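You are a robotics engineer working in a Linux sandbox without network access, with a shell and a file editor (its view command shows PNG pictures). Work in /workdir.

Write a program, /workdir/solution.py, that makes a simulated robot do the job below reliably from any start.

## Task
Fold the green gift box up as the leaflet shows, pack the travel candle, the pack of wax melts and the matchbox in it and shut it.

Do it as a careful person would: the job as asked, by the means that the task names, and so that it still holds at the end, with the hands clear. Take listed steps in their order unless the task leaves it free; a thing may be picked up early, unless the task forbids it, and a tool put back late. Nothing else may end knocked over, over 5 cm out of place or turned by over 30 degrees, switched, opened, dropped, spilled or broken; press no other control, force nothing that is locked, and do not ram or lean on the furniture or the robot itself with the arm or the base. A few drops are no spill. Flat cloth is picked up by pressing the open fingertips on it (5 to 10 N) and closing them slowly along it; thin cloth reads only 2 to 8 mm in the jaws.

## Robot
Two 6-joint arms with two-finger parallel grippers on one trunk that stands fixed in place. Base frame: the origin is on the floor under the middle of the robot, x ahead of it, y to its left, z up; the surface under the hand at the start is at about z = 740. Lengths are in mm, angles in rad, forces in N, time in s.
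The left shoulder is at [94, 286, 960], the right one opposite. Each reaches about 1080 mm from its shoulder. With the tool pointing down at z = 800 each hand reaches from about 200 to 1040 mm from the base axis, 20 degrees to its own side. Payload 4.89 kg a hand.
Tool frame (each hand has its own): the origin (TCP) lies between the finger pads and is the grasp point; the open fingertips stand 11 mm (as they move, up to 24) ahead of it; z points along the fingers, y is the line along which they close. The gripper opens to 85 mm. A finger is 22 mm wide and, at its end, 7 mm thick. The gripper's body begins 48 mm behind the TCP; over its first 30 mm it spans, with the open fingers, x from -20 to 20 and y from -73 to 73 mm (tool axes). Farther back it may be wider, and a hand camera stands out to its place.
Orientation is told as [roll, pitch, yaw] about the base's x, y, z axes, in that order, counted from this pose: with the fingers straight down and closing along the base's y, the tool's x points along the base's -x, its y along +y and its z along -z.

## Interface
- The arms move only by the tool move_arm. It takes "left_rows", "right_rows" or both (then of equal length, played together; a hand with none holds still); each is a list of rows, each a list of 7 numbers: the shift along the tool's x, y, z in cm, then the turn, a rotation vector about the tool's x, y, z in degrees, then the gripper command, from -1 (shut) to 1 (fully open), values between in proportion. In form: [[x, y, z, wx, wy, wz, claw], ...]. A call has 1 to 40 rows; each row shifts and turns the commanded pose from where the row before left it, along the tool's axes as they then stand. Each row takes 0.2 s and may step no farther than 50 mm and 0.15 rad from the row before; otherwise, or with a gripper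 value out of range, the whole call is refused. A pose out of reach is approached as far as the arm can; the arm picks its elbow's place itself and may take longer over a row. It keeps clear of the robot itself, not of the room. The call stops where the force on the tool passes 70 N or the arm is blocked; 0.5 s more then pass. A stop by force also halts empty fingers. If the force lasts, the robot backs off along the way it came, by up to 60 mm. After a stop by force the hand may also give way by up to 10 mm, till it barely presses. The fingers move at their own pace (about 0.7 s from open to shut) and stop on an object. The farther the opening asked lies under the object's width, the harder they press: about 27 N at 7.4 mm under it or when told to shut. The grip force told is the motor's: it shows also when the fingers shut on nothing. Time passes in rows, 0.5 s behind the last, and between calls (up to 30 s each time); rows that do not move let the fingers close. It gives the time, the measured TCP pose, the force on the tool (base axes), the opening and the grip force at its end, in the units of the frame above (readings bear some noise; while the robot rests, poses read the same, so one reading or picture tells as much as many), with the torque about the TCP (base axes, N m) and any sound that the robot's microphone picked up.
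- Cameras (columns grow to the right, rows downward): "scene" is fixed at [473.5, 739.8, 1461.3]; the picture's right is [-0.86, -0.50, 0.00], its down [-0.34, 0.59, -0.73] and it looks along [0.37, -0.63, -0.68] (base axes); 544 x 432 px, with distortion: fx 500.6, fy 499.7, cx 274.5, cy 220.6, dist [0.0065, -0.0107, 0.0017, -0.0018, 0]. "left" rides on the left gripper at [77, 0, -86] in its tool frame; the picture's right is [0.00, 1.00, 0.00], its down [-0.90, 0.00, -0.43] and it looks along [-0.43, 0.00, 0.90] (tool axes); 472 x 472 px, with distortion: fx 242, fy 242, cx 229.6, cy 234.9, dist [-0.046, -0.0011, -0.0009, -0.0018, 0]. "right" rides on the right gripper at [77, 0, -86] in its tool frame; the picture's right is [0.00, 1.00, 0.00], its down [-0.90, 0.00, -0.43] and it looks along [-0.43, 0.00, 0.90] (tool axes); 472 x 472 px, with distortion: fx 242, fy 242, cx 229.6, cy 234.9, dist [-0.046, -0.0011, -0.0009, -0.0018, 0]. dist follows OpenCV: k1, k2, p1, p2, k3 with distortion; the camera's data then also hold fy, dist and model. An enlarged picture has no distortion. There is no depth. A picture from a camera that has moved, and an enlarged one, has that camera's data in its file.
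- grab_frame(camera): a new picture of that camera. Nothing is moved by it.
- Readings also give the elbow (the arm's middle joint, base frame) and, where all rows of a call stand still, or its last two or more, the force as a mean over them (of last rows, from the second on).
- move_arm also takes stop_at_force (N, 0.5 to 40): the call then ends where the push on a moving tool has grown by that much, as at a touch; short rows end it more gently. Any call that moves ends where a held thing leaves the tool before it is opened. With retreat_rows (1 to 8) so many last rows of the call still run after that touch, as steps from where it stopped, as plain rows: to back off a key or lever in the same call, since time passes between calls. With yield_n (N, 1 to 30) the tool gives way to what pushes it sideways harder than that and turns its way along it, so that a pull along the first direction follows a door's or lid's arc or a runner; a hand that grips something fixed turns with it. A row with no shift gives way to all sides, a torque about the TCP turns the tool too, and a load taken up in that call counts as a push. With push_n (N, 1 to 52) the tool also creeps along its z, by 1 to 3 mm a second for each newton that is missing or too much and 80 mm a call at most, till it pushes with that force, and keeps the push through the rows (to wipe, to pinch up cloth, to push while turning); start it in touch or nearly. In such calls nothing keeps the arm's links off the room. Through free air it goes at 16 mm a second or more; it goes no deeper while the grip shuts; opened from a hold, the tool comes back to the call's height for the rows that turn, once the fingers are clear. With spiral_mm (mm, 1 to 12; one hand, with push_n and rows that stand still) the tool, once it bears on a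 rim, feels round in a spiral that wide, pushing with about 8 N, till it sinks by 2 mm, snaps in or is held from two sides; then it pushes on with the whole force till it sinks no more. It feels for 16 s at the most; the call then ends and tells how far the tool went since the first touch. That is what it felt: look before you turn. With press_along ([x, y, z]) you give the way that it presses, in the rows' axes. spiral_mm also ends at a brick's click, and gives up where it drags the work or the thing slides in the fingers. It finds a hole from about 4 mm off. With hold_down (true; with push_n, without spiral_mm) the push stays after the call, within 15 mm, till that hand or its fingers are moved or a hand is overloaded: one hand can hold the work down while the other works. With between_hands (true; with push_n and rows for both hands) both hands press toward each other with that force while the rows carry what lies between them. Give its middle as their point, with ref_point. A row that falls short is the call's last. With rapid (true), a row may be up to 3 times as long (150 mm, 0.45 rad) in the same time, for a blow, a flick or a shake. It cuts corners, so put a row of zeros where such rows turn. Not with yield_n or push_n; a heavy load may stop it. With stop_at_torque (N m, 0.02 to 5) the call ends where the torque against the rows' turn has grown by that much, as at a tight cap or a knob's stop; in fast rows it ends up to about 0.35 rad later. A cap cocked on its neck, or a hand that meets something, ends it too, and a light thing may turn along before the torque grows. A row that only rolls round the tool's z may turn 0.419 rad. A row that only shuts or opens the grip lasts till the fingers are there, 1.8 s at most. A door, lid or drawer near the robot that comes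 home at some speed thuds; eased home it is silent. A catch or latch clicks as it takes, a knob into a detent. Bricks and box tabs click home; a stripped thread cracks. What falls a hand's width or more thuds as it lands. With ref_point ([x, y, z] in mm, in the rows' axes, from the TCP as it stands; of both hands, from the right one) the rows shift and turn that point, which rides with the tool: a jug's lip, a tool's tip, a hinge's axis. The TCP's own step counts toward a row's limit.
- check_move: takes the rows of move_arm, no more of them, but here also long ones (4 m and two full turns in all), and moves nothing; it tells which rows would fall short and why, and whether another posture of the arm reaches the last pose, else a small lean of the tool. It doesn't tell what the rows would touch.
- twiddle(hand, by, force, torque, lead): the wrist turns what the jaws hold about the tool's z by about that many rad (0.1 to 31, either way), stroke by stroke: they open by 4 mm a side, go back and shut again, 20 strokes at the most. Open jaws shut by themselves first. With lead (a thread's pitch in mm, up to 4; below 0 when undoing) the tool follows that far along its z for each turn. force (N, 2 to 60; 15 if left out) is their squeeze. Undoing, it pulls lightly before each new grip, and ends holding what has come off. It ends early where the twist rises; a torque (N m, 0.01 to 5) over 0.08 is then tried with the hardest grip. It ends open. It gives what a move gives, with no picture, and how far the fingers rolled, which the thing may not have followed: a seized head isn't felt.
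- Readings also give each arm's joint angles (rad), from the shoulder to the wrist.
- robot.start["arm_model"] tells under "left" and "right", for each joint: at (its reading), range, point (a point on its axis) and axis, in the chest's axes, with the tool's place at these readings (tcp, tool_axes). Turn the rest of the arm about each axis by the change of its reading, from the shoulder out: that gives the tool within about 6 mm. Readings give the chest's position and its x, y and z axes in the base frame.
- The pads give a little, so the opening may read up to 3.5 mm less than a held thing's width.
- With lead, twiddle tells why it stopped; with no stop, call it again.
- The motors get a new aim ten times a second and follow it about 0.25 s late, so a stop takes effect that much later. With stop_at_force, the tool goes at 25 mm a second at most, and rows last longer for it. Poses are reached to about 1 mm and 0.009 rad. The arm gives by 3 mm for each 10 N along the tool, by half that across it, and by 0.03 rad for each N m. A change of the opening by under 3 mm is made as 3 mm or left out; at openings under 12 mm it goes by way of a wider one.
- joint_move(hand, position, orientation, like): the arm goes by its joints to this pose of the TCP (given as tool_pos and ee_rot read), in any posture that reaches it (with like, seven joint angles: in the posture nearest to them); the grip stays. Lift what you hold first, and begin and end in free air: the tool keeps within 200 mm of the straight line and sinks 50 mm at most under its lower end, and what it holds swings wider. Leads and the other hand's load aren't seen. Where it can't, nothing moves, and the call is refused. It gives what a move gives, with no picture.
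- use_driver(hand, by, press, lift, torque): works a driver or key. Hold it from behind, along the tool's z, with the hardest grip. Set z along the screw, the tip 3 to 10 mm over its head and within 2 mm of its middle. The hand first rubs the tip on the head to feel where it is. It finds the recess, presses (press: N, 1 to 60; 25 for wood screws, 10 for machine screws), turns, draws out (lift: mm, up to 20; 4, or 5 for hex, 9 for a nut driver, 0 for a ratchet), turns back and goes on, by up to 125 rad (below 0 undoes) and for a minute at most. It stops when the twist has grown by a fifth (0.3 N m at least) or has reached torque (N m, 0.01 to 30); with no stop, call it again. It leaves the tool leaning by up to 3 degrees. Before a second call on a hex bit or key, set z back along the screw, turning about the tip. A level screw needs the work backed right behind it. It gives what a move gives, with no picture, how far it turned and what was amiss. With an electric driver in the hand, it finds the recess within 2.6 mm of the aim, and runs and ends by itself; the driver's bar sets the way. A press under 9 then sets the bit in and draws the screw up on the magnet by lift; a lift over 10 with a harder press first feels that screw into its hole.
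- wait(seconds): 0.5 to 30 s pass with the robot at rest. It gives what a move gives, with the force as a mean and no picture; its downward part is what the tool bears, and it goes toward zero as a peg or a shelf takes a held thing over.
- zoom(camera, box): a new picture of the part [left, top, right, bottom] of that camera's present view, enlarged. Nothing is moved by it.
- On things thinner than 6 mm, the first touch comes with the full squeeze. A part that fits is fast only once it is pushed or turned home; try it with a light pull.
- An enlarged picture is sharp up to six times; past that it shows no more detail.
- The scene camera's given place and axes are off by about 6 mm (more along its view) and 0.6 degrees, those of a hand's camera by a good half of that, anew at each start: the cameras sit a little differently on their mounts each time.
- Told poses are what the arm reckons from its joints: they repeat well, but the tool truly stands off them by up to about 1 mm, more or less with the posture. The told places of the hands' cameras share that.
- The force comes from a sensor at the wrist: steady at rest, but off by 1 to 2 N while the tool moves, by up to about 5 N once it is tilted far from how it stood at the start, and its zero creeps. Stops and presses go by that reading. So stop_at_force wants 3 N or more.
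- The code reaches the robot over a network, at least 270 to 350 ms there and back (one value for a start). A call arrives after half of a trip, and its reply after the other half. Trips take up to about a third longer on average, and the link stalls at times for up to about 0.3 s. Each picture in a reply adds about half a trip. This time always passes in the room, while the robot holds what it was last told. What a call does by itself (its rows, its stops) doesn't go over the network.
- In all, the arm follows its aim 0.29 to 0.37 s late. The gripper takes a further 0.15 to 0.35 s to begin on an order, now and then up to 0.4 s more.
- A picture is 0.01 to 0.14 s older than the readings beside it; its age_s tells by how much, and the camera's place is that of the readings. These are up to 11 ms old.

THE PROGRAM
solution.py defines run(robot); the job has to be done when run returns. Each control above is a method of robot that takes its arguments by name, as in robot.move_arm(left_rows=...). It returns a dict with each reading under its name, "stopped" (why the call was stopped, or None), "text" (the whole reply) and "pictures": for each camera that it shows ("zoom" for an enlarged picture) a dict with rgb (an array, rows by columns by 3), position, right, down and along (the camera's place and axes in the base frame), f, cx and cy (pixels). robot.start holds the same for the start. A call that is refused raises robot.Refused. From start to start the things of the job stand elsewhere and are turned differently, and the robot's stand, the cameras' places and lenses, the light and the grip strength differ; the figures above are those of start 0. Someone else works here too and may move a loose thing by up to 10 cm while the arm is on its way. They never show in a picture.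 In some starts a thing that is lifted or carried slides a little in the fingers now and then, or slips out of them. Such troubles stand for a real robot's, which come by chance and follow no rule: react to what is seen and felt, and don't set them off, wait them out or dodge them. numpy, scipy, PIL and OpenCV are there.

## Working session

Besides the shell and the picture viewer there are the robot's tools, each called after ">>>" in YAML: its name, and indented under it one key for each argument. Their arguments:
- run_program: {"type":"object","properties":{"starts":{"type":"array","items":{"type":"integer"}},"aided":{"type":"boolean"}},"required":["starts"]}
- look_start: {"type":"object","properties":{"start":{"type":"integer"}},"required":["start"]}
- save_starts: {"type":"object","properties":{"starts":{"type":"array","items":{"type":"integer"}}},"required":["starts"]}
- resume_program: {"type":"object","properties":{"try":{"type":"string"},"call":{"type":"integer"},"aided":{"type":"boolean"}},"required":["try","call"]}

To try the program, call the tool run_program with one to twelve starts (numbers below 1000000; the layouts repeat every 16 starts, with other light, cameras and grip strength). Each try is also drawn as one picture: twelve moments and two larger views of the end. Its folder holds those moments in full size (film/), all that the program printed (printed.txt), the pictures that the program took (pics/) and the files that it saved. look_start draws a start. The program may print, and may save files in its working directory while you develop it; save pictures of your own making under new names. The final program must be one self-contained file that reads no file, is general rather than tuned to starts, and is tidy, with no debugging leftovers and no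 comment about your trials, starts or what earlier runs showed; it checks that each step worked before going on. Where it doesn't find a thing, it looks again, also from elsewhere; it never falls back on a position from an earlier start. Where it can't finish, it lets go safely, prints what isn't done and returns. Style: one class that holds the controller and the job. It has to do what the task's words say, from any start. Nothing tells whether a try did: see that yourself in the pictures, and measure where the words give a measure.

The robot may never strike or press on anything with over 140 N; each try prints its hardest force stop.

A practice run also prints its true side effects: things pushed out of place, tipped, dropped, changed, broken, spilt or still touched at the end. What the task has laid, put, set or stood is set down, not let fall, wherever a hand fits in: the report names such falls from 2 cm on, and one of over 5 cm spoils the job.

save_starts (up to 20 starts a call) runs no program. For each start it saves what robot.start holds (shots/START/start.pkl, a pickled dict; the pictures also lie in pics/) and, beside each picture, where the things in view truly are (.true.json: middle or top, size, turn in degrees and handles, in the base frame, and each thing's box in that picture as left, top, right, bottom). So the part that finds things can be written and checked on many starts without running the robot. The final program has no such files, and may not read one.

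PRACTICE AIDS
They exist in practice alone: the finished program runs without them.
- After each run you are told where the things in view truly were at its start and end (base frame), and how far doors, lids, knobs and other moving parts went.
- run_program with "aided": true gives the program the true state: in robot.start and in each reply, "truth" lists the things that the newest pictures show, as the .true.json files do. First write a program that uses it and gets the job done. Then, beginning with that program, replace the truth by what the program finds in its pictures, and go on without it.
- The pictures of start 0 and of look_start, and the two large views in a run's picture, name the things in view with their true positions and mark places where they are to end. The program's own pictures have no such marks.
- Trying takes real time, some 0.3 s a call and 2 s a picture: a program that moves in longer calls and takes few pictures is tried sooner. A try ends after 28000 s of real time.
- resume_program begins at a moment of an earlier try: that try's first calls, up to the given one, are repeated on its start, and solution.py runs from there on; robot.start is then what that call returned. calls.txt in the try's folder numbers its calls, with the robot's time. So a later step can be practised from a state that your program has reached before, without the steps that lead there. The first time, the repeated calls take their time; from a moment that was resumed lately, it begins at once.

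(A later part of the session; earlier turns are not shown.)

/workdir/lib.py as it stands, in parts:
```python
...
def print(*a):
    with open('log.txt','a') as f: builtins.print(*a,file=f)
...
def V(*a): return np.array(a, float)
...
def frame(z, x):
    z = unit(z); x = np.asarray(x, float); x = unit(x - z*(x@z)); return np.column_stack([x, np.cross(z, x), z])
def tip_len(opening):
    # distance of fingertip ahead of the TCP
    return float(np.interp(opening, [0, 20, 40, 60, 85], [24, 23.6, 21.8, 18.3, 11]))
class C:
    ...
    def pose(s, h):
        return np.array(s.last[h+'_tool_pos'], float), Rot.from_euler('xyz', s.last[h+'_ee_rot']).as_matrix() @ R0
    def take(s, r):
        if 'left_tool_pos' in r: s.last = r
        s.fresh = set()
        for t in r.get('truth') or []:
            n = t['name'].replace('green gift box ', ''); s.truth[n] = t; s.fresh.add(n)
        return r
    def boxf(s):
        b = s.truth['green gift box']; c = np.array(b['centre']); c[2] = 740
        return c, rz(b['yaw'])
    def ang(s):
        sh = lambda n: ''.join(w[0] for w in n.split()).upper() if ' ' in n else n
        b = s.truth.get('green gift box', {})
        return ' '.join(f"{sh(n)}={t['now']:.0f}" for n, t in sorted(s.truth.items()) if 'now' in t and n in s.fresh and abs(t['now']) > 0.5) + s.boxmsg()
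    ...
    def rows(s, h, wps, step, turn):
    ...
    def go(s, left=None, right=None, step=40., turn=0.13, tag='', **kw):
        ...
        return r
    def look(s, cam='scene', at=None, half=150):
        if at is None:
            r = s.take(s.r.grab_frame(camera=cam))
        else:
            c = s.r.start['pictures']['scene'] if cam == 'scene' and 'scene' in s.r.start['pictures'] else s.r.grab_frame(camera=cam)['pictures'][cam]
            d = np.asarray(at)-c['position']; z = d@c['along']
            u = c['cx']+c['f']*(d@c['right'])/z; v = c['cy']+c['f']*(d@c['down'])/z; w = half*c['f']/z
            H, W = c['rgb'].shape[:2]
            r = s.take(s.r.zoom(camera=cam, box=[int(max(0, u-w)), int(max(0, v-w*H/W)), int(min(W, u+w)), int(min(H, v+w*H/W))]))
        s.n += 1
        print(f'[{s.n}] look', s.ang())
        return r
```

View /tmp/a.png

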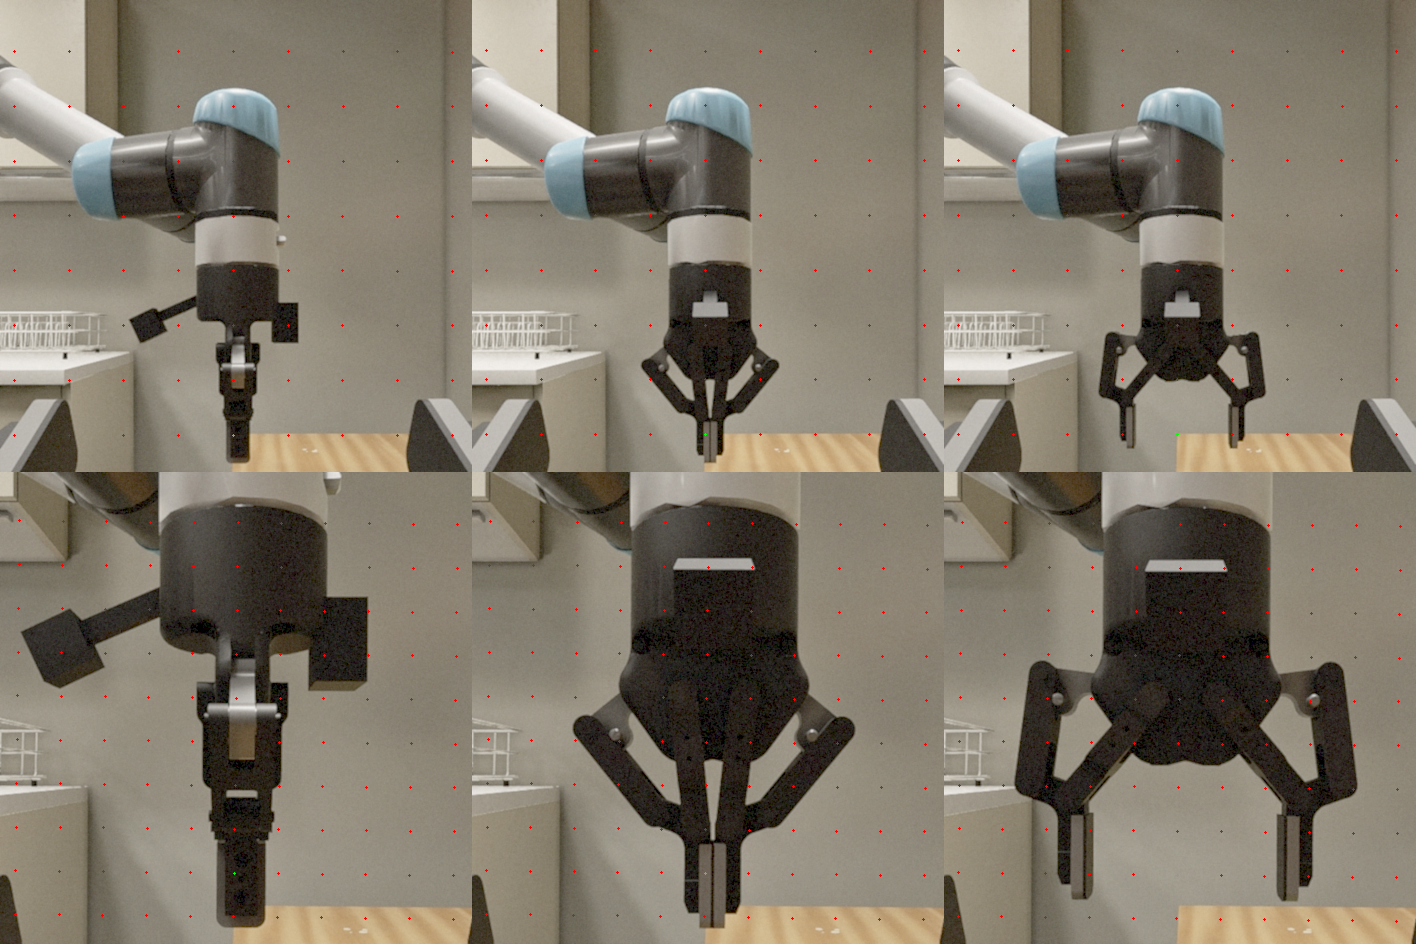

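```bash
cd /workdir
cat > solution.py <<'EOF'
import sys; sys.path.insert(0,'/workdir')
from lib import *
def run(robot):
    c = C(robot)
    o, B = c.boxf()
    W = lambda *p: o + B@V(*p)
    L = lambda h: B.T@(c.pose(h)[0]-o)
    RR = B@frame(V(-np.sin(.7),0,-np.cos(.7)), V(1,0,0))
    RL = B@frame(V(0,0,-1), V(-1,0,0))
    X=-45
    c.go(left=[(W(X,-123,120),RL,-1)], right=[(W(60,10,120)-24*RR[:,2],RR,-1)],tag='above')
    c.go(right=[(W(60,10,12)-24*RR[:,2],RR,-1)],left=[(W(X,-123,28),RL,-1)])
    c.go(right=[(None,)]*3,push_n=20,press_along=list(RR.T@V(0,0,-1)),hold_down=True,tag='press')
    c.go(left=[(W(X,-123,15),RL,-1)],stop_at_force=3,step=1,tag='touch l')
    z=c.cmd['left'][0][2]-740+0.1
    for y in (-120,-119,-118,-117,-116):
        c.go(left=[(W(X,y,z),)]); print(L('left'))
    r=116-5.8-53.6
    P=lambda a,r:(W(X,-53.6-5.8-r*np.cos(np.radians(a)),z+r*np.sin(np.radians(a))),)
    c.go(left=[P(a,r) for a in (0,3,6,10,15,20)],step=5,tag='20'); print(L('left'))
    c.go(left=[P(a,r-(a-20)*.1) for a in (25,30,35,40,45)],step=5,tag='45')
    c.go(left=[P(a,r-2.5-(a-45)*.3) for a in (50,55,60)],step=5,tag='60')
    c.go(left=[(W(X,-120,z+25),)],tag='release')
    for yy,zz in ((-75,30),(-61,30),(-45,28),(-30,25),(-20,15),(-10,8)):
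        c.go(left=[(W(X,-100,z+zz),),(W(X,yy,z+zz),)],step=10,tag=f'push {yy}')
        c.go(left=[(W(X,-120,z+zz),)],step=20,tag='release')
    c.take(robot.wait(seconds=10)); print(c.ang())
    c.take(robot.wait(seconds=30)); print(c.ang())
    c.look(at=W(-0,-50,50),half=200)
EOF
```

```text
(no output)
```

>>> run_program:
  starts: [0]
  aided: true

```text
start 0: the program ran to its end; ended at 94 s after 28 calls; force stops 0; side effects: gift box is still touched; picture: runs/009_start0/film.png
truly, at the start (base frame, mm): green gift box middle [723.0, 197.0, 741.0], turned -80.0 degrees; travel candle middle [932.0, 410.0, 753.0], turned -36.0 degrees; green gift box inside top [727.0, 198.0, 742.0], turned -80.0 degrees; pack of wax melts middle [807.0, -87.0, 749.0], turned -152.0 degrees; matchbox middle [899.0, -40.0, 748.0], turned -161.0 degrees; green gift box left front ear middle [624.0, 293.0, 741.0], turned to -0.0 degrees (shut 90.0, open 0.0); green gift box left inner wall middle [692.0, 379.0, 741.0], turned to 0.0 degrees (shut 90.0, open 0.0); green gift box left wall top middle [697.0, 348.0, 741.0], turned to 0.0 degrees (shut 90.0, open 0.0); green gift box left outer wall middle [703.0, 316.0, 741.0], turned to -0.0 degrees (shut 90.0, open 0.0); green gift box front wall middle [641.0, 183.0, 741.0], turned to 0.0 degrees (shut 90.0, open 0.0); green gift box right inner wall middle [754.0, 14.0, 741.0], turned to 0.0 degrees (shut 90.0, open 0.0); green gift box left back ear middle [785.0, 321.0, 741.0], turned to 0.0 degrees (shut 90.0, open 0.0); green gift box right front ear middle [661.0, 73.0, 741.0], turned to -0.0 degrees (shut 90.0, open 0.0); green gift box right wall top middle [749.0, 46.0, 741.0], turned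 to 0.0 degrees (shut 90.0, open 0.0); green gift box right outer wall middle [743.0, 78.0, 741.0], turned to -0.0 degrees (shut 90.0, open 0.0); green gift box back wall middle [805.0, 211.0, 741.0], turned to -0.0 degrees (shut 90.0, open 0.0)
truly, at the end (base frame, mm): green gift box middle [724.0, 197.0, 741.0], turned -80.0 degrees; travel candle middle [932.0, 410.0, 753.0], turned -36.0 degrees; green gift box inside top [728.0, 198.0, 742.0], turned -80.0 degrees; pack of wax melts middle [807.0, -87.0, 749.0], turned -152.0 degrees; matchbox middle [899.0, -40.0, 748.0], turned -161.0 degrees; green gift box right outer wall middle [745.0, 78.0, 741.0], turned to 0.0 degrees (shut 90.0, open 0.0); green gift box front wall middle [642.0, 183.0, 741.0], turned to 0.0 degrees (shut 90.0, open 0.0); green gift box right wall top middle [750.0, 46.0, 741.0], turned to -0.0 degrees (shut 90.0, open 0.0); green gift box left front ear middle [624.0, 293.0, 741.0], turned to -0.0 degrees (shut 90.0, open 0.0); green gift box right back ear middle [824.0, 101.0, 741.0], turned to 0.0 degrees (shut 90.0, open 0.0); green gift box right front ear middle [663.0, 73.0, 741.0], turned to 0.0 degrees (shut 90.0, open 0.0); green gift box back wall middle [806.0, 212.0, 741.0], turned to 0.0 degrees (shut 90.0, open 0.0); green gift box right inner wall middle [756.0, 15.0, 741.0], turned to -0.0 degrees (shut 90.0, open 0.0); green gift box left outer wall middle [703.0, 316.0, 741.0], turned to -0.0 degrees (shut 90.0, open 0.0); green gift box right lid wing middle [907.0, 123.0, 741.0], turned to 0.0 degrees (shut 90.0, open 0.0); green gift box left wall top middle [698.0, 348.0, 741.0], turned to -0.0 degrees (shut 90.0, open 0.0)
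truly, parts that move: green gift box left front ear turns from 90 (shut) to 0 (open) degrees: -0 at the start, -0 to -0 on the way, -0 at the end; green gift box left inner wall turns from 90 (shut) to 0 (open) degrees: 0 at the start, 0 to 0 on the way, 0 at the end; green gift box left wall top turns from 90 (shut) to 0 (open) degrees: 0 at the start, 0 to 0 on the way, -0 at the end; green gift box left outer wall turns from 90 (shut) to 0 (open) degrees: -0 at the start, -0 to -0 on the way, -0 at the end; green gift box front wall turns from 90 (shut) to 0 (open) degrees: 0 at the start, 0 to 0 on the way, 0 at the end; green gift box right inner wall turns from 90 (shut) to 0 (open) degrees: 0 at the start, 0 to 0 on the way, -0 at the end; green gift box left back ear turns from 90 (shut) to 0 (open) degrees: 0 at the start, 0 to 0 on the way, 0 at the end; green gift box right front ear turns from 90 (shut) to 0 (open) degrees: -0 at the start, -0 to -0 on the way, 0 at the end
```

```bash
/workdir/lg
```

```text
/workdir/runs/009_start0
[1] above t=4 l: F=[0.1 0.4 0.2] r: F=[-1.  -3.3 -0.6]   | box [723.0, 197.0, 741.0] -80.0 t0
[2]  t=6 l: F=[-0.2  0.3  0.3] r: F=[-0.9 -3.  -0.4]  
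[3] press t=7 r: err=[ 0.1  0.4 -3.5] F=[-7.  -4.9 20.9]  
[4] touch l t=9 l: err=[-1.1  0.2  9.1] F=[0.2 0.3 0.6] STOP in row 7 (left hand): the force on the tool changed by as much as w 
[5]  t=11 l: F=[-0.8 -0.8  1.6]  
[ -45.4 -119.6   23.9]
[6]  t=13 l: F=[-1.6  0.7  1.6]  
[ -45.5 -119.    23.9]
[7]  t=14 l: F=[-1.2 -0.6  1.7]  
[ -45.5 -118.5   23.9]
[8]  t=15 l: err=[-0.4  0.2  2.2] F=[-3.  -0.1  5.2]  
[ -45.3 -117.3   25.3]
[9]  t=16 l: err=[-0.1  0.2  2.2] F=[-2.9  0.5  5. ]  
[ -45.2 -116.1   25.3]
[10] 20 t=18 l: F=[ 0.1 -0.1 -0.1]  
[ -45.1 -112.5   42.9]
[11] 45 t=20 l: F=[0.1 0.2 0. ]  
[12] 60 t=22 l: F=[0.1 0.5 0.1]  
[13] release t=24 l: F=[ 0.2 -0.1  0.3]  
[14] push -75 t=26 l: F=[-0.2  0.3  0.2]  
[15] release t=27 l: F=[0.  0.5 0.3]  
[16] push -61 t=30 l: F=[0.2 0.2 0.3]  
[17] release t=31 l: F=[0.4 0.2 0.3]  
[18] push -45 t=34 l: F=[-0.5  0.3  0.2]   | box [724.0, 197.0, 741.0] -80.0 t0
[19] release t=36 l: F=[-0.6  0.5  0.2]  
[20] push -30 t=39 l: F=[-0.6  0.1  0.2]  
[21] release t=41 l: F=[0.  0.3 0. ]  
[22] push -20 t=44 l: F=[-0.6 -0.2  0.4]  
[23] release t=46 l: F=[0.2 0.2 0.5]  
[24] push -10 t=49 l: F=[0.1 0.3 0.4]  
[25] release t=52 l: F=[0.1 0.2 0.5]  


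[26] look 
```

```bash
cd /workdir
cat > solution.py <<'EOF'
import sys; sys.path.insert(0,'/workdir')
from lib import *
def run(robot):
    c = C(robot)
    o, B = c.boxf()
    W = lambda *p: o + B@V(*p)
    L = lambda h: B.T@(c.pose(h)[0]-o)
    RR = B@frame(V(-np.sin(.7),0,-np.cos(.7)), V(1,0,0))
    RL = B@frame(V(0,np.sin(.7),-np.cos(.7)), V(-1,0,0))
    X=-45
    c.go(right=[(W(20,30,120)-24*RR[:,2],RR,-1),(W(20,30,12)-24*RR[:,2],)],tag='above')
    dn=list(RR.T@V(0,0,-1))
    c.go(right=[(None,)]*3,push_n=6,press_along=dn,tag='press')
    c.go(right=[(c.cmd['right'][0]+V(-55,0,0),)],step=8,push_n=6,press_along=dn,tag='drag')
    c.go(right=[(c.cmd['right'][0]+V(0,0,15),)])
    o, B = c.boxf()
    c.go(right=[(W(60,10,12)-24*RR[:,2],RR,-1)])
    c.go(right=[(None,)]*3,push_n=15,press_along=dn,hold_down=True,tag='press')
    T=lambda y,z:(W(X,y,z)-24*RL[:,2],RL,-1)
    c.go(left=[T(-135,100),T(-135,-25),T(-103,-25)],tag='under')
    c.go(left=[T(-100,10)],step=10,tag='up')
    c.go(left=[T(-85,20)],step=10,tag='up')
    c.go(left=[T(-125,20)],step=10,tag='release')
    c.go(left=[T(-135,20),T(-135,-25),T(-103,-25),T(-100,10)],step=15,tag='under')
    for yy,zz in ((-70,25),(-55,30),(-42,28),(-30,25),(-20,15),(-10,8)):
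        c.go(left=[T(-90,12),T(-75,zz),T(yy,zz)],step=10,tag=f'push {yy}')
        c.go(left=[T(-75,zz),T(-95,10)],step=20,tag='release')
    c.take(robot.wait(seconds=10)); print(c.ang())
    c.take(robot.wait(seconds=30)); print(c.ang())
    c.look(at=W(-0,-50,50),half=200)
EOF
```

```text
(no output)
```

>>> run_program:
  starts: [0]
  aided: true

```text
start 0: the program ran to its end; ended at 94 s after 26 calls; force stops 0; side effects: gift box is still touched; picture: runs/010_start0/film.png
truly, at the start (base frame, mm): green gift box middle [723.0, 197.0, 741.0], turned -80.0 degrees; travel candle middle [932.0, 410.0, 753.0], turned -36.0 degrees; green gift box inside top [727.0, 198.0, 742.0], turned -80.0 degrees; pack of wax melts middle [807.0, -87.0, 749.0], turned -152.0 degrees; matchbox middle [899.0, -40.0, 748.0], turned -161.0 degrees; green gift box left front ear middle [624.0, 293.0, 741.0], turned to -0.0 degrees (shut 90.0, open 0.0); green gift box left inner wall middle [692.0, 379.0, 741.0], turned to 0.0 degrees (shut 90.0, open 0.0); green gift box left wall top middle [697.0, 348.0, 741.0], turned to 0.0 degrees (shut 90.0, open 0.0); green gift box left outer wall middle [703.0, 316.0, 741.0], turned to -0.0 degrees (shut 90.0, open 0.0); green gift box front wall middle [641.0, 183.0, 741.0], turned to 0.0 degrees (shut 90.0, open 0.0); green gift box right inner wall middle [754.0, 14.0, 741.0], turned to 0.0 degrees (shut 90.0, open 0.0); green gift box left back ear middle [785.0, 321.0, 741.0], turned to 0.0 degrees (shut 90.0, open 0.0); green gift box right front ear middle [661.0, 73.0, 741.0], turned to -0.0 degrees (shut 90.0, open 0.0); green gift box right wall top middle [749.0, 46.0, 741.0], turned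 to 0.0 degrees (shut 90.0, open 0.0); green gift box right outer wall middle [743.0, 78.0, 741.0], turned to -0.0 degrees (shut 90.0, open 0.0); green gift box back wall middle [805.0, 211.0, 741.0], turned to -0.0 degrees (shut 90.0, open 0.0)
truly, at the end (base frame, mm): green gift box middle [713.0, 201.0, 741.0], turned -101.0 degrees; travel candle middle [932.0, 410.0, 753.0], turned -36.0 degrees; green gift box inside top [716.0, 200.0, 742.0], turned -101.0 degrees; pack of wax melts middle [807.0, -87.0, 749.0], turned -152.0 degrees; matchbox middle [899.0, -40.0, 748.0], turned -161.0 degrees; green gift box right outer wall middle [688.0, 82.0, 741.0], turned to 0.0 degrees (shut 90.0, open 0.0); green gift box right front ear middle [625.0, 104.0, 766.0], turned to -1.2 degrees (shut 90.0, open 0.0); green gift box front wall middle [647.0, 214.0, 767.0], turned to 63.2 degrees (shut 90.0, open 0.0); green gift box right wall top middle [682.0, 50.0, 741.0], turned to 0.0 degrees (shut 90.0, open 0.0); green gift box right back ear middle [771.0, 75.0, 741.0], turned to 0.0 degrees (shut 90.0, open 0.0); green gift box back wall middle [794.0, 184.0, 741.0], turned to 0.0 degrees (shut 90.0, open 0.0); green gift box right inner wall middle [676.0, 19.0, 741.0], turned to -0.0 degrees (shut 90.0, open 0.0); green gift box left front ear middle [670.0, 323.0, 766.0], turned to -0.0 degrees (shut 90.0, open 0.0); green gift box right lid wing middle [855.0, 64.0, 741.0], turned to 0.0 degrees (shut 90.0, open 0.0); green gift box lid middle [875.0, 168.0, 741.0], turned to -0.0 degrees (shut 90.0, open 0.0); green gift box left outer wall middle [737.0, 319.0, 741.0], turned to 0.0 degrees (shut 90.0, open 0.0)
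truly, parts that move: green gift box left front ear turns from 90 (shut) to 0 (open) degrees: -0 at the start, -0 to -0 on the way, -0 at the end; green gift box left inner wall turns from 90 (shut) to 0 (open) degrees: 0 at the start, 0 to 0 on the way, 0 at the end; green gift box left wall top turns from 90 (shut) to 0 (open) degrees: 0 at the start, 0 to 0 on the way, -0 at the end; green gift box left outer wall turns from 90 (shut) to 0 (open) degrees: -0 at the start, -0 to -0 on the way, 0 at the end; green gift box front wall turns from 90 (shut) to 0 (open) degrees: 0 at the start, 0 to 119 on the way, 63.2 at the end; green gift box right inner wall turns from 90 (shut) to 0 (open) degrees: 0 at the start, 0 to 0 on the way, -0 at the end; green gift box left back ear turns from 90 (shut) to 0 (open) degrees: 0 at the start, 0 to 0 on the way, 0 at the end; green gift box right front ear turns from 90 (shut) to 0 (open) degrees: -0 at the start, -2.6 to -0 on the way, -1.2 at the end
```

```bash
/workdir/lg
```

```text
/workdir/runs/010_start0
[1] above t=4 r: F=[-0.6 -2.8 -0.6]   | box [723.0, 197.0, 741.0] -80.0 t0
[2] press t=6 r: err=[ 0.7  0.3 -3.3] F=[-3.5 -3.8  8. ]  
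[3] drag t=8 r: err=[ 1.6 -1.2  0.2] F=[ 2.  -4.8  8.1]   | box [681.0, 199.0, 741.0] -82.0 t0
[4]  t=10 r: err=[-2.   1.  -4.1] F=[-0.9 -3.3 -1. ]  
[5]  t=11 r: err=[-2.2  1.6 -2.9] F=[-0.7 -2.3  0.4]   | box [680.0, 199.0, 741.0] -82.0 t0
[6] press t=13 r: err=[-1.9  1.  -3.3] F=[-4.9 -4.1 15. ]   | box [680.0, 198.0, 741.0] -82.0 t0
[7] under t=17 l: err=[-1.1  0.2 -0.6] F=[-5.1  1.   0.1]  FW=3 | box [682.0, 199.0, 741.0] -83.0 t0
[8] up t=19 l: F=[-2.8  0.8 -1.5]  FW=32 | box [683.0, 199.0, 741.0] -83.0 t0
[9] up t=20 l: F=[-4.3  0.6 -0.5]  FW=49 | box [684.0, 199.0, 741.0] -84.0 t0
[10] release t=22 l: F=[-1.6  0.9  0.6]  FW=22
[11] under t=25 l: F=[-2.1  1.1 -0.2]  FW=31
[12] push -70 t=27 l: F=[-4.6  1.2  0.8]  FW=67 | box [685.0, 199.0, 741.0] -84.0 t0
[13] release t=29 l: F=[-1.6  0.5  0.7]  FW=35
[14] push -55 t=31 l: F=[-4.  -0.3  1.6]  FW=88 | box [685.0, 200.0, 741.0] -84.0 t0
[15] release t=32 l: F=[-2.1  1.1  1.2]  FW=42
[16] push -42 t=35 l: F=[-5.2  0.5  0.5]  FW=103 | box [688.0, 200.0, 741.0] -86.0 t0
[17] release t=37 l: F=[-2.3  0.7  0.8]  FW=51
[18] push -30 t=40 l: F=[-5.2  1.6  1.4]  FW=114 RFE=-2 | box [693.0, 200.0, 741.0] -89.0 t0
[19] release t=42 l: F=[-2.2  0.5  0.4]  FW=57 RFE=-1
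[20] push -20 t=44 l: F=[-6.3  0.2  2.7]  FW=119 RFE=-3 | box [702.0, 201.0, 741.0] -94.0 t0
[21] release t=46 l: F=[-2.2  1.   0.5]  FW=61 RFE=-1
[22] push -10 t=49 l: err=[-0.  -1.1  0.9] F=[-6.1  1.3  3.5]  FW=116 RFE=-1 | box [713.0, 200.0, 741.0] -101.0 t0
[23] release t=52 l: F=[-1.6  0.6  0.9]  FW=63 RFE=-1
FW=63 RFE=-1
FW=63 RFE=-1 | box [713.0, 201.0, 741.0] -101.0 t0
[24] look FW=63 RFE=-1
```

```bash
cd /workdir
cat > /tmp/ortho.py <<'EOF'
import pickle,numpy as np,cv2
def proj(c,P):
    d=P-c['position']; z=d@c['along']; x=d@c['right']/z; y=d@c['down']/z
    k=c.get('dist',[0]*5); r2=x*x+y*y; g=1+k[0]*r2+k[1]*r2*r2
    u=x*g+2*k[2]*x*y+k[3]*(r2+2*x*x); v=y*g+k[2]*(r2+2*y*y)+2*k[3]*x*y
    u=c['cx']+c['f']*u; v=c['cy']+c.get('fy',c['f'])*v
    u[(z<10)|(r2>3)]=-1
    return u.astype('f4'),v.astype('f4')
ims=[]
for i in range(16):
    s=pickle.load(open(f'shots/{i}/start.pkl','rb'))
    X,Y=np.meshgrid(np.arange(1350,50,-4.),np.arange(900,-1100,-4.),indexing='ij')
    P=np.dstack([X,Y,X*0+740])
    out=np.zeros(X.shape+(3,),np.uint8)
    for n in ('right','left','scene'):
        c=s['pictures'][n]; u,v=proj(c,P); im=cv2.remap(c['rgb'],u,v,cv2.INTER_LINEAR)
        m=(im.max(2)>45)&((im.max(2).astype(int)-im.min(2)>35)|(out.max(2)==0)); out[m]=im[m]
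    for x in range(200,1300,200):
        for y in range(-1000,900,200): cv2.circle(out,(int((900-y)/4),int((1350-x)/4)),2 if y else 3,(255,255,255) if (x,y)!=(600,0) else (0,0,255),-1)
    cv2.putText(out,str(i),(5,25),0,1,(255,255,0),2)
    ims.append(out)
cv2.imwrite('/tmp/a.png',np.vstack([np.hstack(ims[i*4:i*4+4]) for i in range(4)])[:,:,::-1])
EOF
python3 /tmp/ortho.py
```

```text
(no output)
```

View /tmp/a.png

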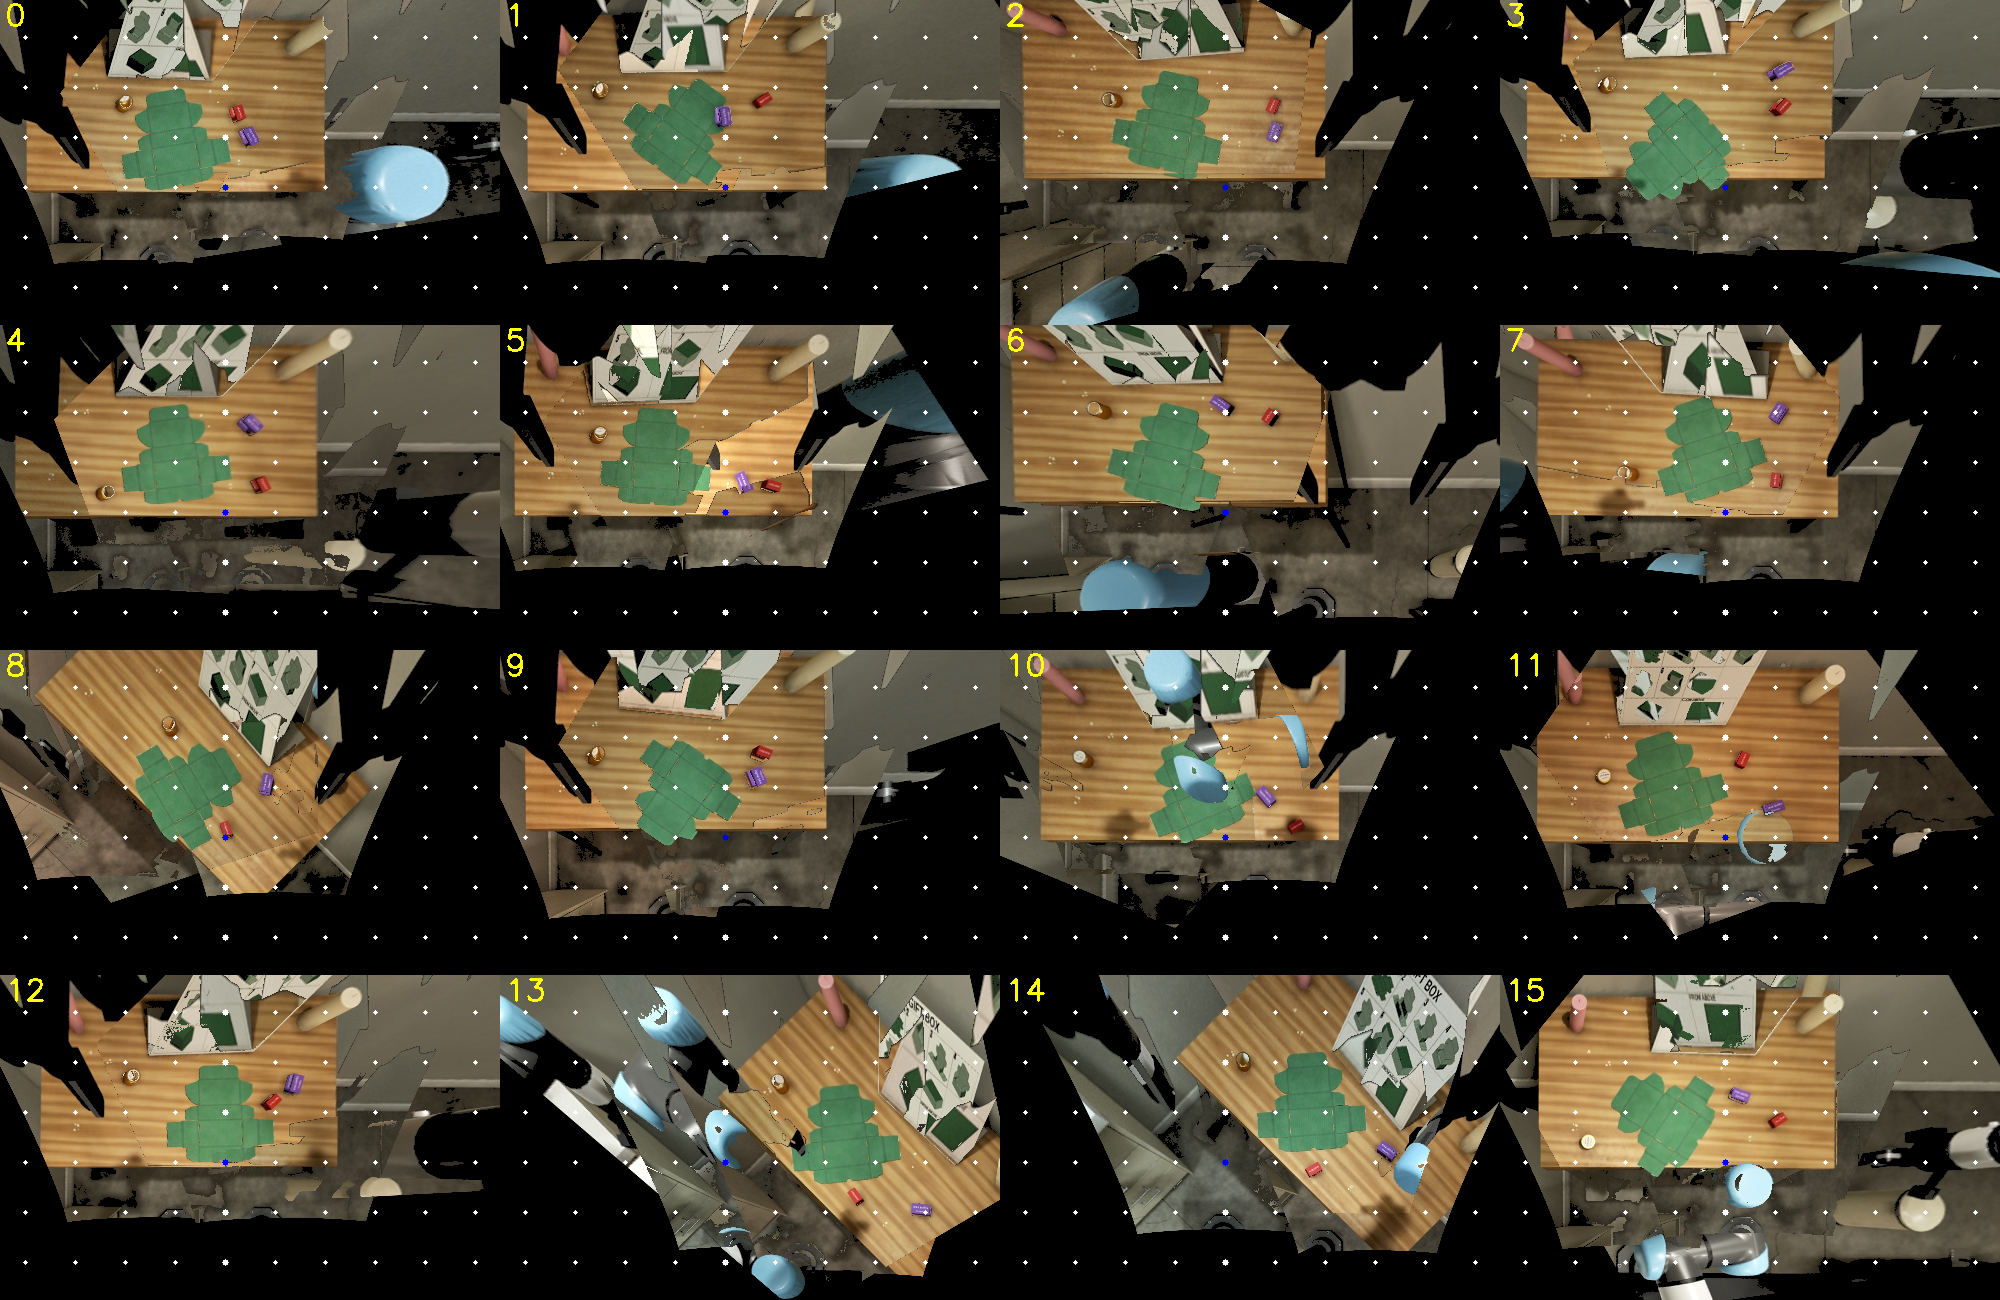

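```bash
cd /workdir
python3 - <<'EOF'
s=open('lib.py').read()
s=s.replace("""    def look(s""","""    def sync(s, *hands):
        for h in hands or ('left','right'):
            p = s.pose(h)[0]
            if np.linalg.norm(p-s.cmd[h][0]) > 1.3: s.cmd[h] = (p, s.cmd[h][1])
    def look(s""")
open('lib.py','w').write(s)
EOF
cat > solution.py <<'EOF'
import sys; sys.path.insert(0,'/workdir')
from lib import *
def run(robot):
    c = C(robot)
    c.go(right=[(c.cmd['right'][0]+V(0,0,40),None,1)],left=[(c.cmd['left'][0]+V(-60,40,60),)]); c.sync()
    c.look()
    o, B = c.boxf()
    W = lambda *p: o + B@V(*p)
    RR = B@frame(V(-np.sin(.7),0,-np.cos(.7)), V(1,0,0))
    dn=list(RR.T@V(0,0,-1))
    c.go(right=[(W(60,65,40)-11*RR[:,2],RR,1),(W(60,65,12)-11*RR[:,2],)])
    c.go(right=[(None,)]*3,push_n=25,press_along=dn,hold_down=True,tag='press')
    RL = B@frame(V(.45,.35,-1), V(-1,0,0))
    X=-45
    def T(a,r=42,off=10):
        a=np.radians(a); return (W(X,-53.6-r*np.cos(a)-off*np.sin(a),1+r*np.sin(a)-off*np.cos(a))-18*RL[:,2],RL,-1)
    c.go(left=[(T(50,90)[0],RL,-1),T(40,70),T(40)],tag='behind')
    for top in (130,150,160,170,176,180):
        c.go(left=[T(a) for a in list(range(60,top,15))+[top]],step=15,tag=f'push {top}',stop_at_force=20)
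        c.go(left=[T(a) for a in range(top-15,50,-20)],step=25,tag='release')
    c.take(robot.wait(seconds=20)); print(c.ang())
    # ear: backwards, then sweep and pinch
    RV = B@frame(V(0,0,-1), V(-1,0,0))
    A=lambda x,y,op,z=30:(W(x,y-op/2-3,z+tip_len(op)),RV,op/42.5-1)
    c.go(left=[(W(X,-110,120),),(W(-125,-35,120),RV),(W(-125,-35,54),)])
    c.go(left=[(W(-125,-85,54),)],step=10,tag='ear back')
    c.go(left=[(W(-125,-35,54),),(W(-125,-35,120),)],tag='rel')
    c.go(left=[A(-125,-95,70,90),A(-125,-95,70)],tag='ear')
    c.go(left=[A(-122,-55,70),A(-112,-25,70),A(-85,-12,70)],step=10,tag='ear 90')
    c.go(left=[A(-62,-22,70),A(-58,-25,45)],step=10,tag='ear 130')
    c.go(left=[A(-58,-35,25),A(-58,-42,12),A(-58,-49,0),(None,),(None,)],step=3,tag='pinch')
    c.go(left=[A(-58,-25,45),(None,),(None,),A(-58,-25,45,90)],step=10,tag='rel')
    c.look(at=W(-0,-50,50),half=200)
EOF
tail -4 runs/010_start0/calls.txt
```

```text
23 51.5 s move_arm
24 62.4 s wait
25 93.2 s wait
26 93.6 s zoom
```

>>> resume_program:
  try: "010_start0"
  call: 23
  aided: true

```text
start 0: the program ran to its end; ended at 141 s after 28 calls; force stops 1, the hardest at 70 N; side effects: gift box is still touched; gift box back is still touched; picture: runs/011_start0/film.png
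truly, at the start (base frame, mm): green gift box middle [723.0, 197.0, 741.0], turned -80.0 degrees; travel candle middle [932.0, 410.0, 753.0], turned -36.0 degrees; green gift box inside top [727.0, 198.0, 742.0], turned -80.0 degrees; pack of wax melts middle [807.0, -87.0, 749.0], turned -152.0 degrees; matchbox middle [899.0, -40.0, 748.0], turned -161.0 degrees; green gift box left front ear middle [624.0, 293.0, 741.0], turned to -0.0 degrees (shut 90.0, open 0.0); green gift box left inner wall middle [692.0, 379.0, 741.0], turned to 0.0 degrees (shut 90.0, open 0.0); green gift box left wall top middle [697.0, 348.0, 741.0], turned to 0.0 degrees (shut 90.0, open 0.0); green gift box left outer wall middle [703.0, 316.0, 741.0], turned to -0.0 degrees (shut 90.0, open 0.0); green gift box front wall middle [641.0, 183.0, 741.0], turned to 0.0 degrees (shut 90.0, open 0.0); green gift box right inner wall middle [754.0, 14.0, 741.0], turned to 0.0 degrees (shut 90.0, open 0.0); green gift box left back ear middle [785.0, 321.0, 741.0], turned to 0.0 degrees (shut 90.0, open 0.0); green gift box right front ear middle [661.0, 73.0, 741.0], turned to -0.0 degrees (shut 90.0, open 0.0); green gift box right wall top middle [749.0, 46.0, 741.0], turned to 0.0 degrees (shut 90.0, open 0.0); green gift box right outer wall middle [743.0, 78.0, 741.0], turned to -0.0 degrees (shut 90.0, open 0.0); green gift box back wall middle [805.0, 211.0, 741.0], turned to -0.0 degrees (shut 90.0, open 0.0)
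truly, at the end (base frame, mm): green gift box middle [761.0, 196.0, 741.0], turned -112.0 degrees; travel candle middle [932.0, 410.0, 753.0], turned -36.0 degrees; green gift box inside top [765.0, 195.0, 742.0], turned -112.0 degrees; pack of wax melts middle [807.0, -87.0, 749.0], turned -152.0 degrees; matchbox middle [899.0, -40.0, 748.0], turned -161.0 degrees; green gift box right outer wall middle [716.0, 84.0, 741.0], turned to 0.1 degrees (shut 90.0, open 0.0); green gift box right back ear middle [795.0, 62.0, 741.0], turned to 0.1 degrees (shut 90.0, open 0.0); green gift box back wall middle [838.0, 165.0, 741.0], turned to -0.0 degrees (shut 90.0, open 0.0); green gift box right wall top middle [704.0, 54.0, 741.0], turned to -0.1 degrees (shut 90.0, open 0.0); green gift box front wall middle [708.0, 217.0, 770.0], turned to 84.3 degrees (shut 90.0, open 0.0); green gift box right front ear middle [663.0, 115.0, 769.0], turned to -10.3 degrees (shut 90.0, open 0.0); green gift box right inner wall middle [692.0, 25.0, 741.0], turned to -0.0 degrees (shut 90.0, open 0.0); green gift box left front ear middle [746.0, 322.0, 769.0], turned to -10.0 degrees (shut 90.0, open 0.0); green gift box right lid wing middle [877.0, 37.0, 741.0], turned to 0.1 degrees (shut 90.0, open 0.0); green gift box lid middle [915.0, 134.0, 741.0], turned to 0.0 degrees (shut 90.0, open 0.0); green gift box left outer wall middle [806.0, 309.0, 741.0], turned to -0.0 degrees (shut 90.0, open 0.0)
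truly, parts that move: green gift box left front ear turns from 90 (shut) to 0 (open) degrees: -0 at the start, -27.4 to -0 on the way, -10 at the end; green gift box left inner wall turns from 90 (shut) to 0 (open) degrees: 0 at the start, 0 to 0 on the way, 0 at the end; green gift box left wall top turns from 90 (shut) to 0 (open) degrees: 0 at the start, 0 to 0 on the way, 0 at the end; green gift box left outer wall turns from 90 (shut) to 0 (open) degrees: -0 at the start, -0 to 0.1 on the way, -0 at the end; green gift box front wall turns from 90 (shut) to 0 (open) degrees: 0 at the start, 0 to 148.7 on the way, 84.3 at the end; green gift box right inner wall turns from 90 (shut) to 0 (open) degrees: 0 at the start, -0.1 to 0 on the way, -0 at the end; green gift box left back ear turns from 90 (shut) to 0 (open) degrees: 0 at the start, 0 to 0.2 on the way, 0.2 at the end; green gift box right front ear turns from 90 (shut) to 0 (open) degrees: -0 at the start, -27.4 to -0 on the way, -10.3 at the end
```

```bash
/workdir/lg | cut -c1-170
```

```text
/workdir/runs/011_start0
[1]  t=54 l: F=[-1.7  0.5  0.8] r: err=[-2.   1.6 -8.8] 0.9deg F=[-0.9 -2.9 -0.8]  FW=63 RFE=-1 | box [712.0, 200.0, 741.0] -101.0 t0
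[2] look FW=63 RFE=-1
[3]  t=56 r: 0.9deg F=[-0.8 -2.8 -0.1]  FW=63 RFE=-1
[4] press t=58 r: err=[-0.2  0.1 -3.7] F=[-3.6 -2.9 21.4]  FW=63 RFE=-1
[5] behind t=60 l: F=[-0.7  1.7  0.4]  FW=63 RFE=-1
[6] push 130 t=64 l: F=[-3.1  1.8  0.7]  FW=131 RFE=-1
[7] release t=66 l: F=[-0.5  1.4  0.3]  FW=69 RFE=-1
[8] push 150 t=70 l: err=[-1.9  0.4  1.3] F=[-7.9  3.   4.6]  FW=146 LFE=-14 RFE=-14 | box [713.0, 201.0, 741.0] -102.0 t0
[9] release t=72 l: F=[-0.9  1.5  0.4]  FW=77 LFE=-4 RFE=-4
[10] push 160 t=76 l: err=[-4.6  0.9  7.4] F=[-1.6  1.9  4.6] STOP in row 8 (right hand): the force on the tool passed its limit at 70 FW=146 LFE=-19 RFE=-19 ROW=1 | box 
      stops so far: 1, the hardest at 70 N
[11] release t=78 l: F=[-0.4  1.5  0.5]  FW=81 LFE=-5 RFE=-5 ROW=1
      stops so far: 1, the hardest at 70 N
[12] push 170 t=83 l: err=[-2.2  1.   9.6] F=[-1.5  0.8  6.2] STOP in row 9 (left hand): the force on the tool changed by as much as w FW=149 LFE=-27 RFE=-27 | box [722.0
      stops so far: 1, the hardest at 70 N
[13] release t=85 l: F=[-0.7  1.9  0.3]  FW=84 LFE=-10 RFE=-10 | box [723.0, 202.0, 741.0] -106.0 t0
      stops so far: 1, the hardest at 70 N
[14] push 176 t=90 l: F=[-1.   1.6  0.5]  FW=101 LFE=-10 RFE=-10 | box [753.0, 196.0, 741.0] -112.0 t0
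      stops so far: 1, the hardest at 70 N
[15] release t=92 l: F=[-0.8  1.7  0.3]  FW=84 LFE=-10 RFE=-10 | box [754.0, 196.0, 741.0] -113.0 t0
      stops so far: 1, the hardest at 70 N
[16] push 180 t=97 l: F=[-1.3  1.6  0.5]  FW=93 LFE=-10 RFE=-10 | box [760.0, 196.0, 741.0] -112.0 t0
      stops so far: 1, the hardest at 70 N
[17] release t=99 l: F=[-0.9  2.2  0.5]  FW=84 LFE=-10 RFE=-10
      stops so far: 1, the hardest at 70 N
FW=84 LFE=-10 RFE=-10
[18]  t=122 l: F=[0.4 0.4 0.5]  FW=84 LFE=-10 RFE=-10 | box [761.0, 196.0, 741.0] -112.0 t0
      stops so far: 1, the hardest at 70 N
[19] ear back t=124 l: F=[0.3 0.3 0. ]  FW=84 LFE=-10 RFE=-10
      stops so far: 1, the hardest at 70 N
[20] rel t=126 l: F=[0.3 0.3 0.2]  FW=84 LFE=-10 RFE=-10
      stops so far: 1, the hardest at 70 N
[21] ear t=128 l: F=[0.  0.2 0.5] o=69.9  FW=84 LFE=-10 RFE=-10
      stops so far: 1, the hardest at 70 N
[22] ear 90 t=132 l: err=[-1.1  0.2  0.5] F=[0.4 0.5 0.4] o=69.9  FW=84 LFE=-10 RFE=-10
      stops so far: 1, the hardest at 70 N
[23] ear 130 t=134 l: F=[0.4 0.1 0.4] o=45.2  FW=84 LFE=-10 RFE=-10
      stops so far: 1, the hardest at 70 N
[24] pinch t=137 l: F=[0.6 0.2 0.4]  FW=84 LFE=-10 RFE=-10
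      stops so far: 1, the hardest at 70 N
[25] rel t=140 l: F=[-0.3  0.   0.2] o=45.2  FW=84 LFE=-10 RFE=-10
      stops so far: 1, the hardest at 70 N
[26] look FW=84 LFE=-10 RFE=-10
```

```bash
cd /workdir; ls runs/011_start0/film runs/011_start0/pics; python3 -c "
from PIL import Image
import glob
f=sorted(glob.glob('runs/011_start0/film/*'))
W=Image.new('RGB',(1500,800))
for i,k in enumerate((2,3,4,5,6,11)):
    im=Image.open(f[k]).crop((190,60,490,310)).resize((500,400)); W.paste(im,((i%3)*500,(i//3)*400))
W.save('/tmp/a.png')"
```

```text
runs/011_start0/film:
00_0s.png
01_11s.png
02_25s.png
03_37s.png
04_52s.png
05_60s.png
06_66s.png
07_78s.png
08_92s.png
09_120s.png
10_134s.png
11_141s.png

runs/011_start0/pics:
034_scene.json
034_scene.png
069_scene.json
069_scene.png
070_zoom.json
070_zoom.png
```

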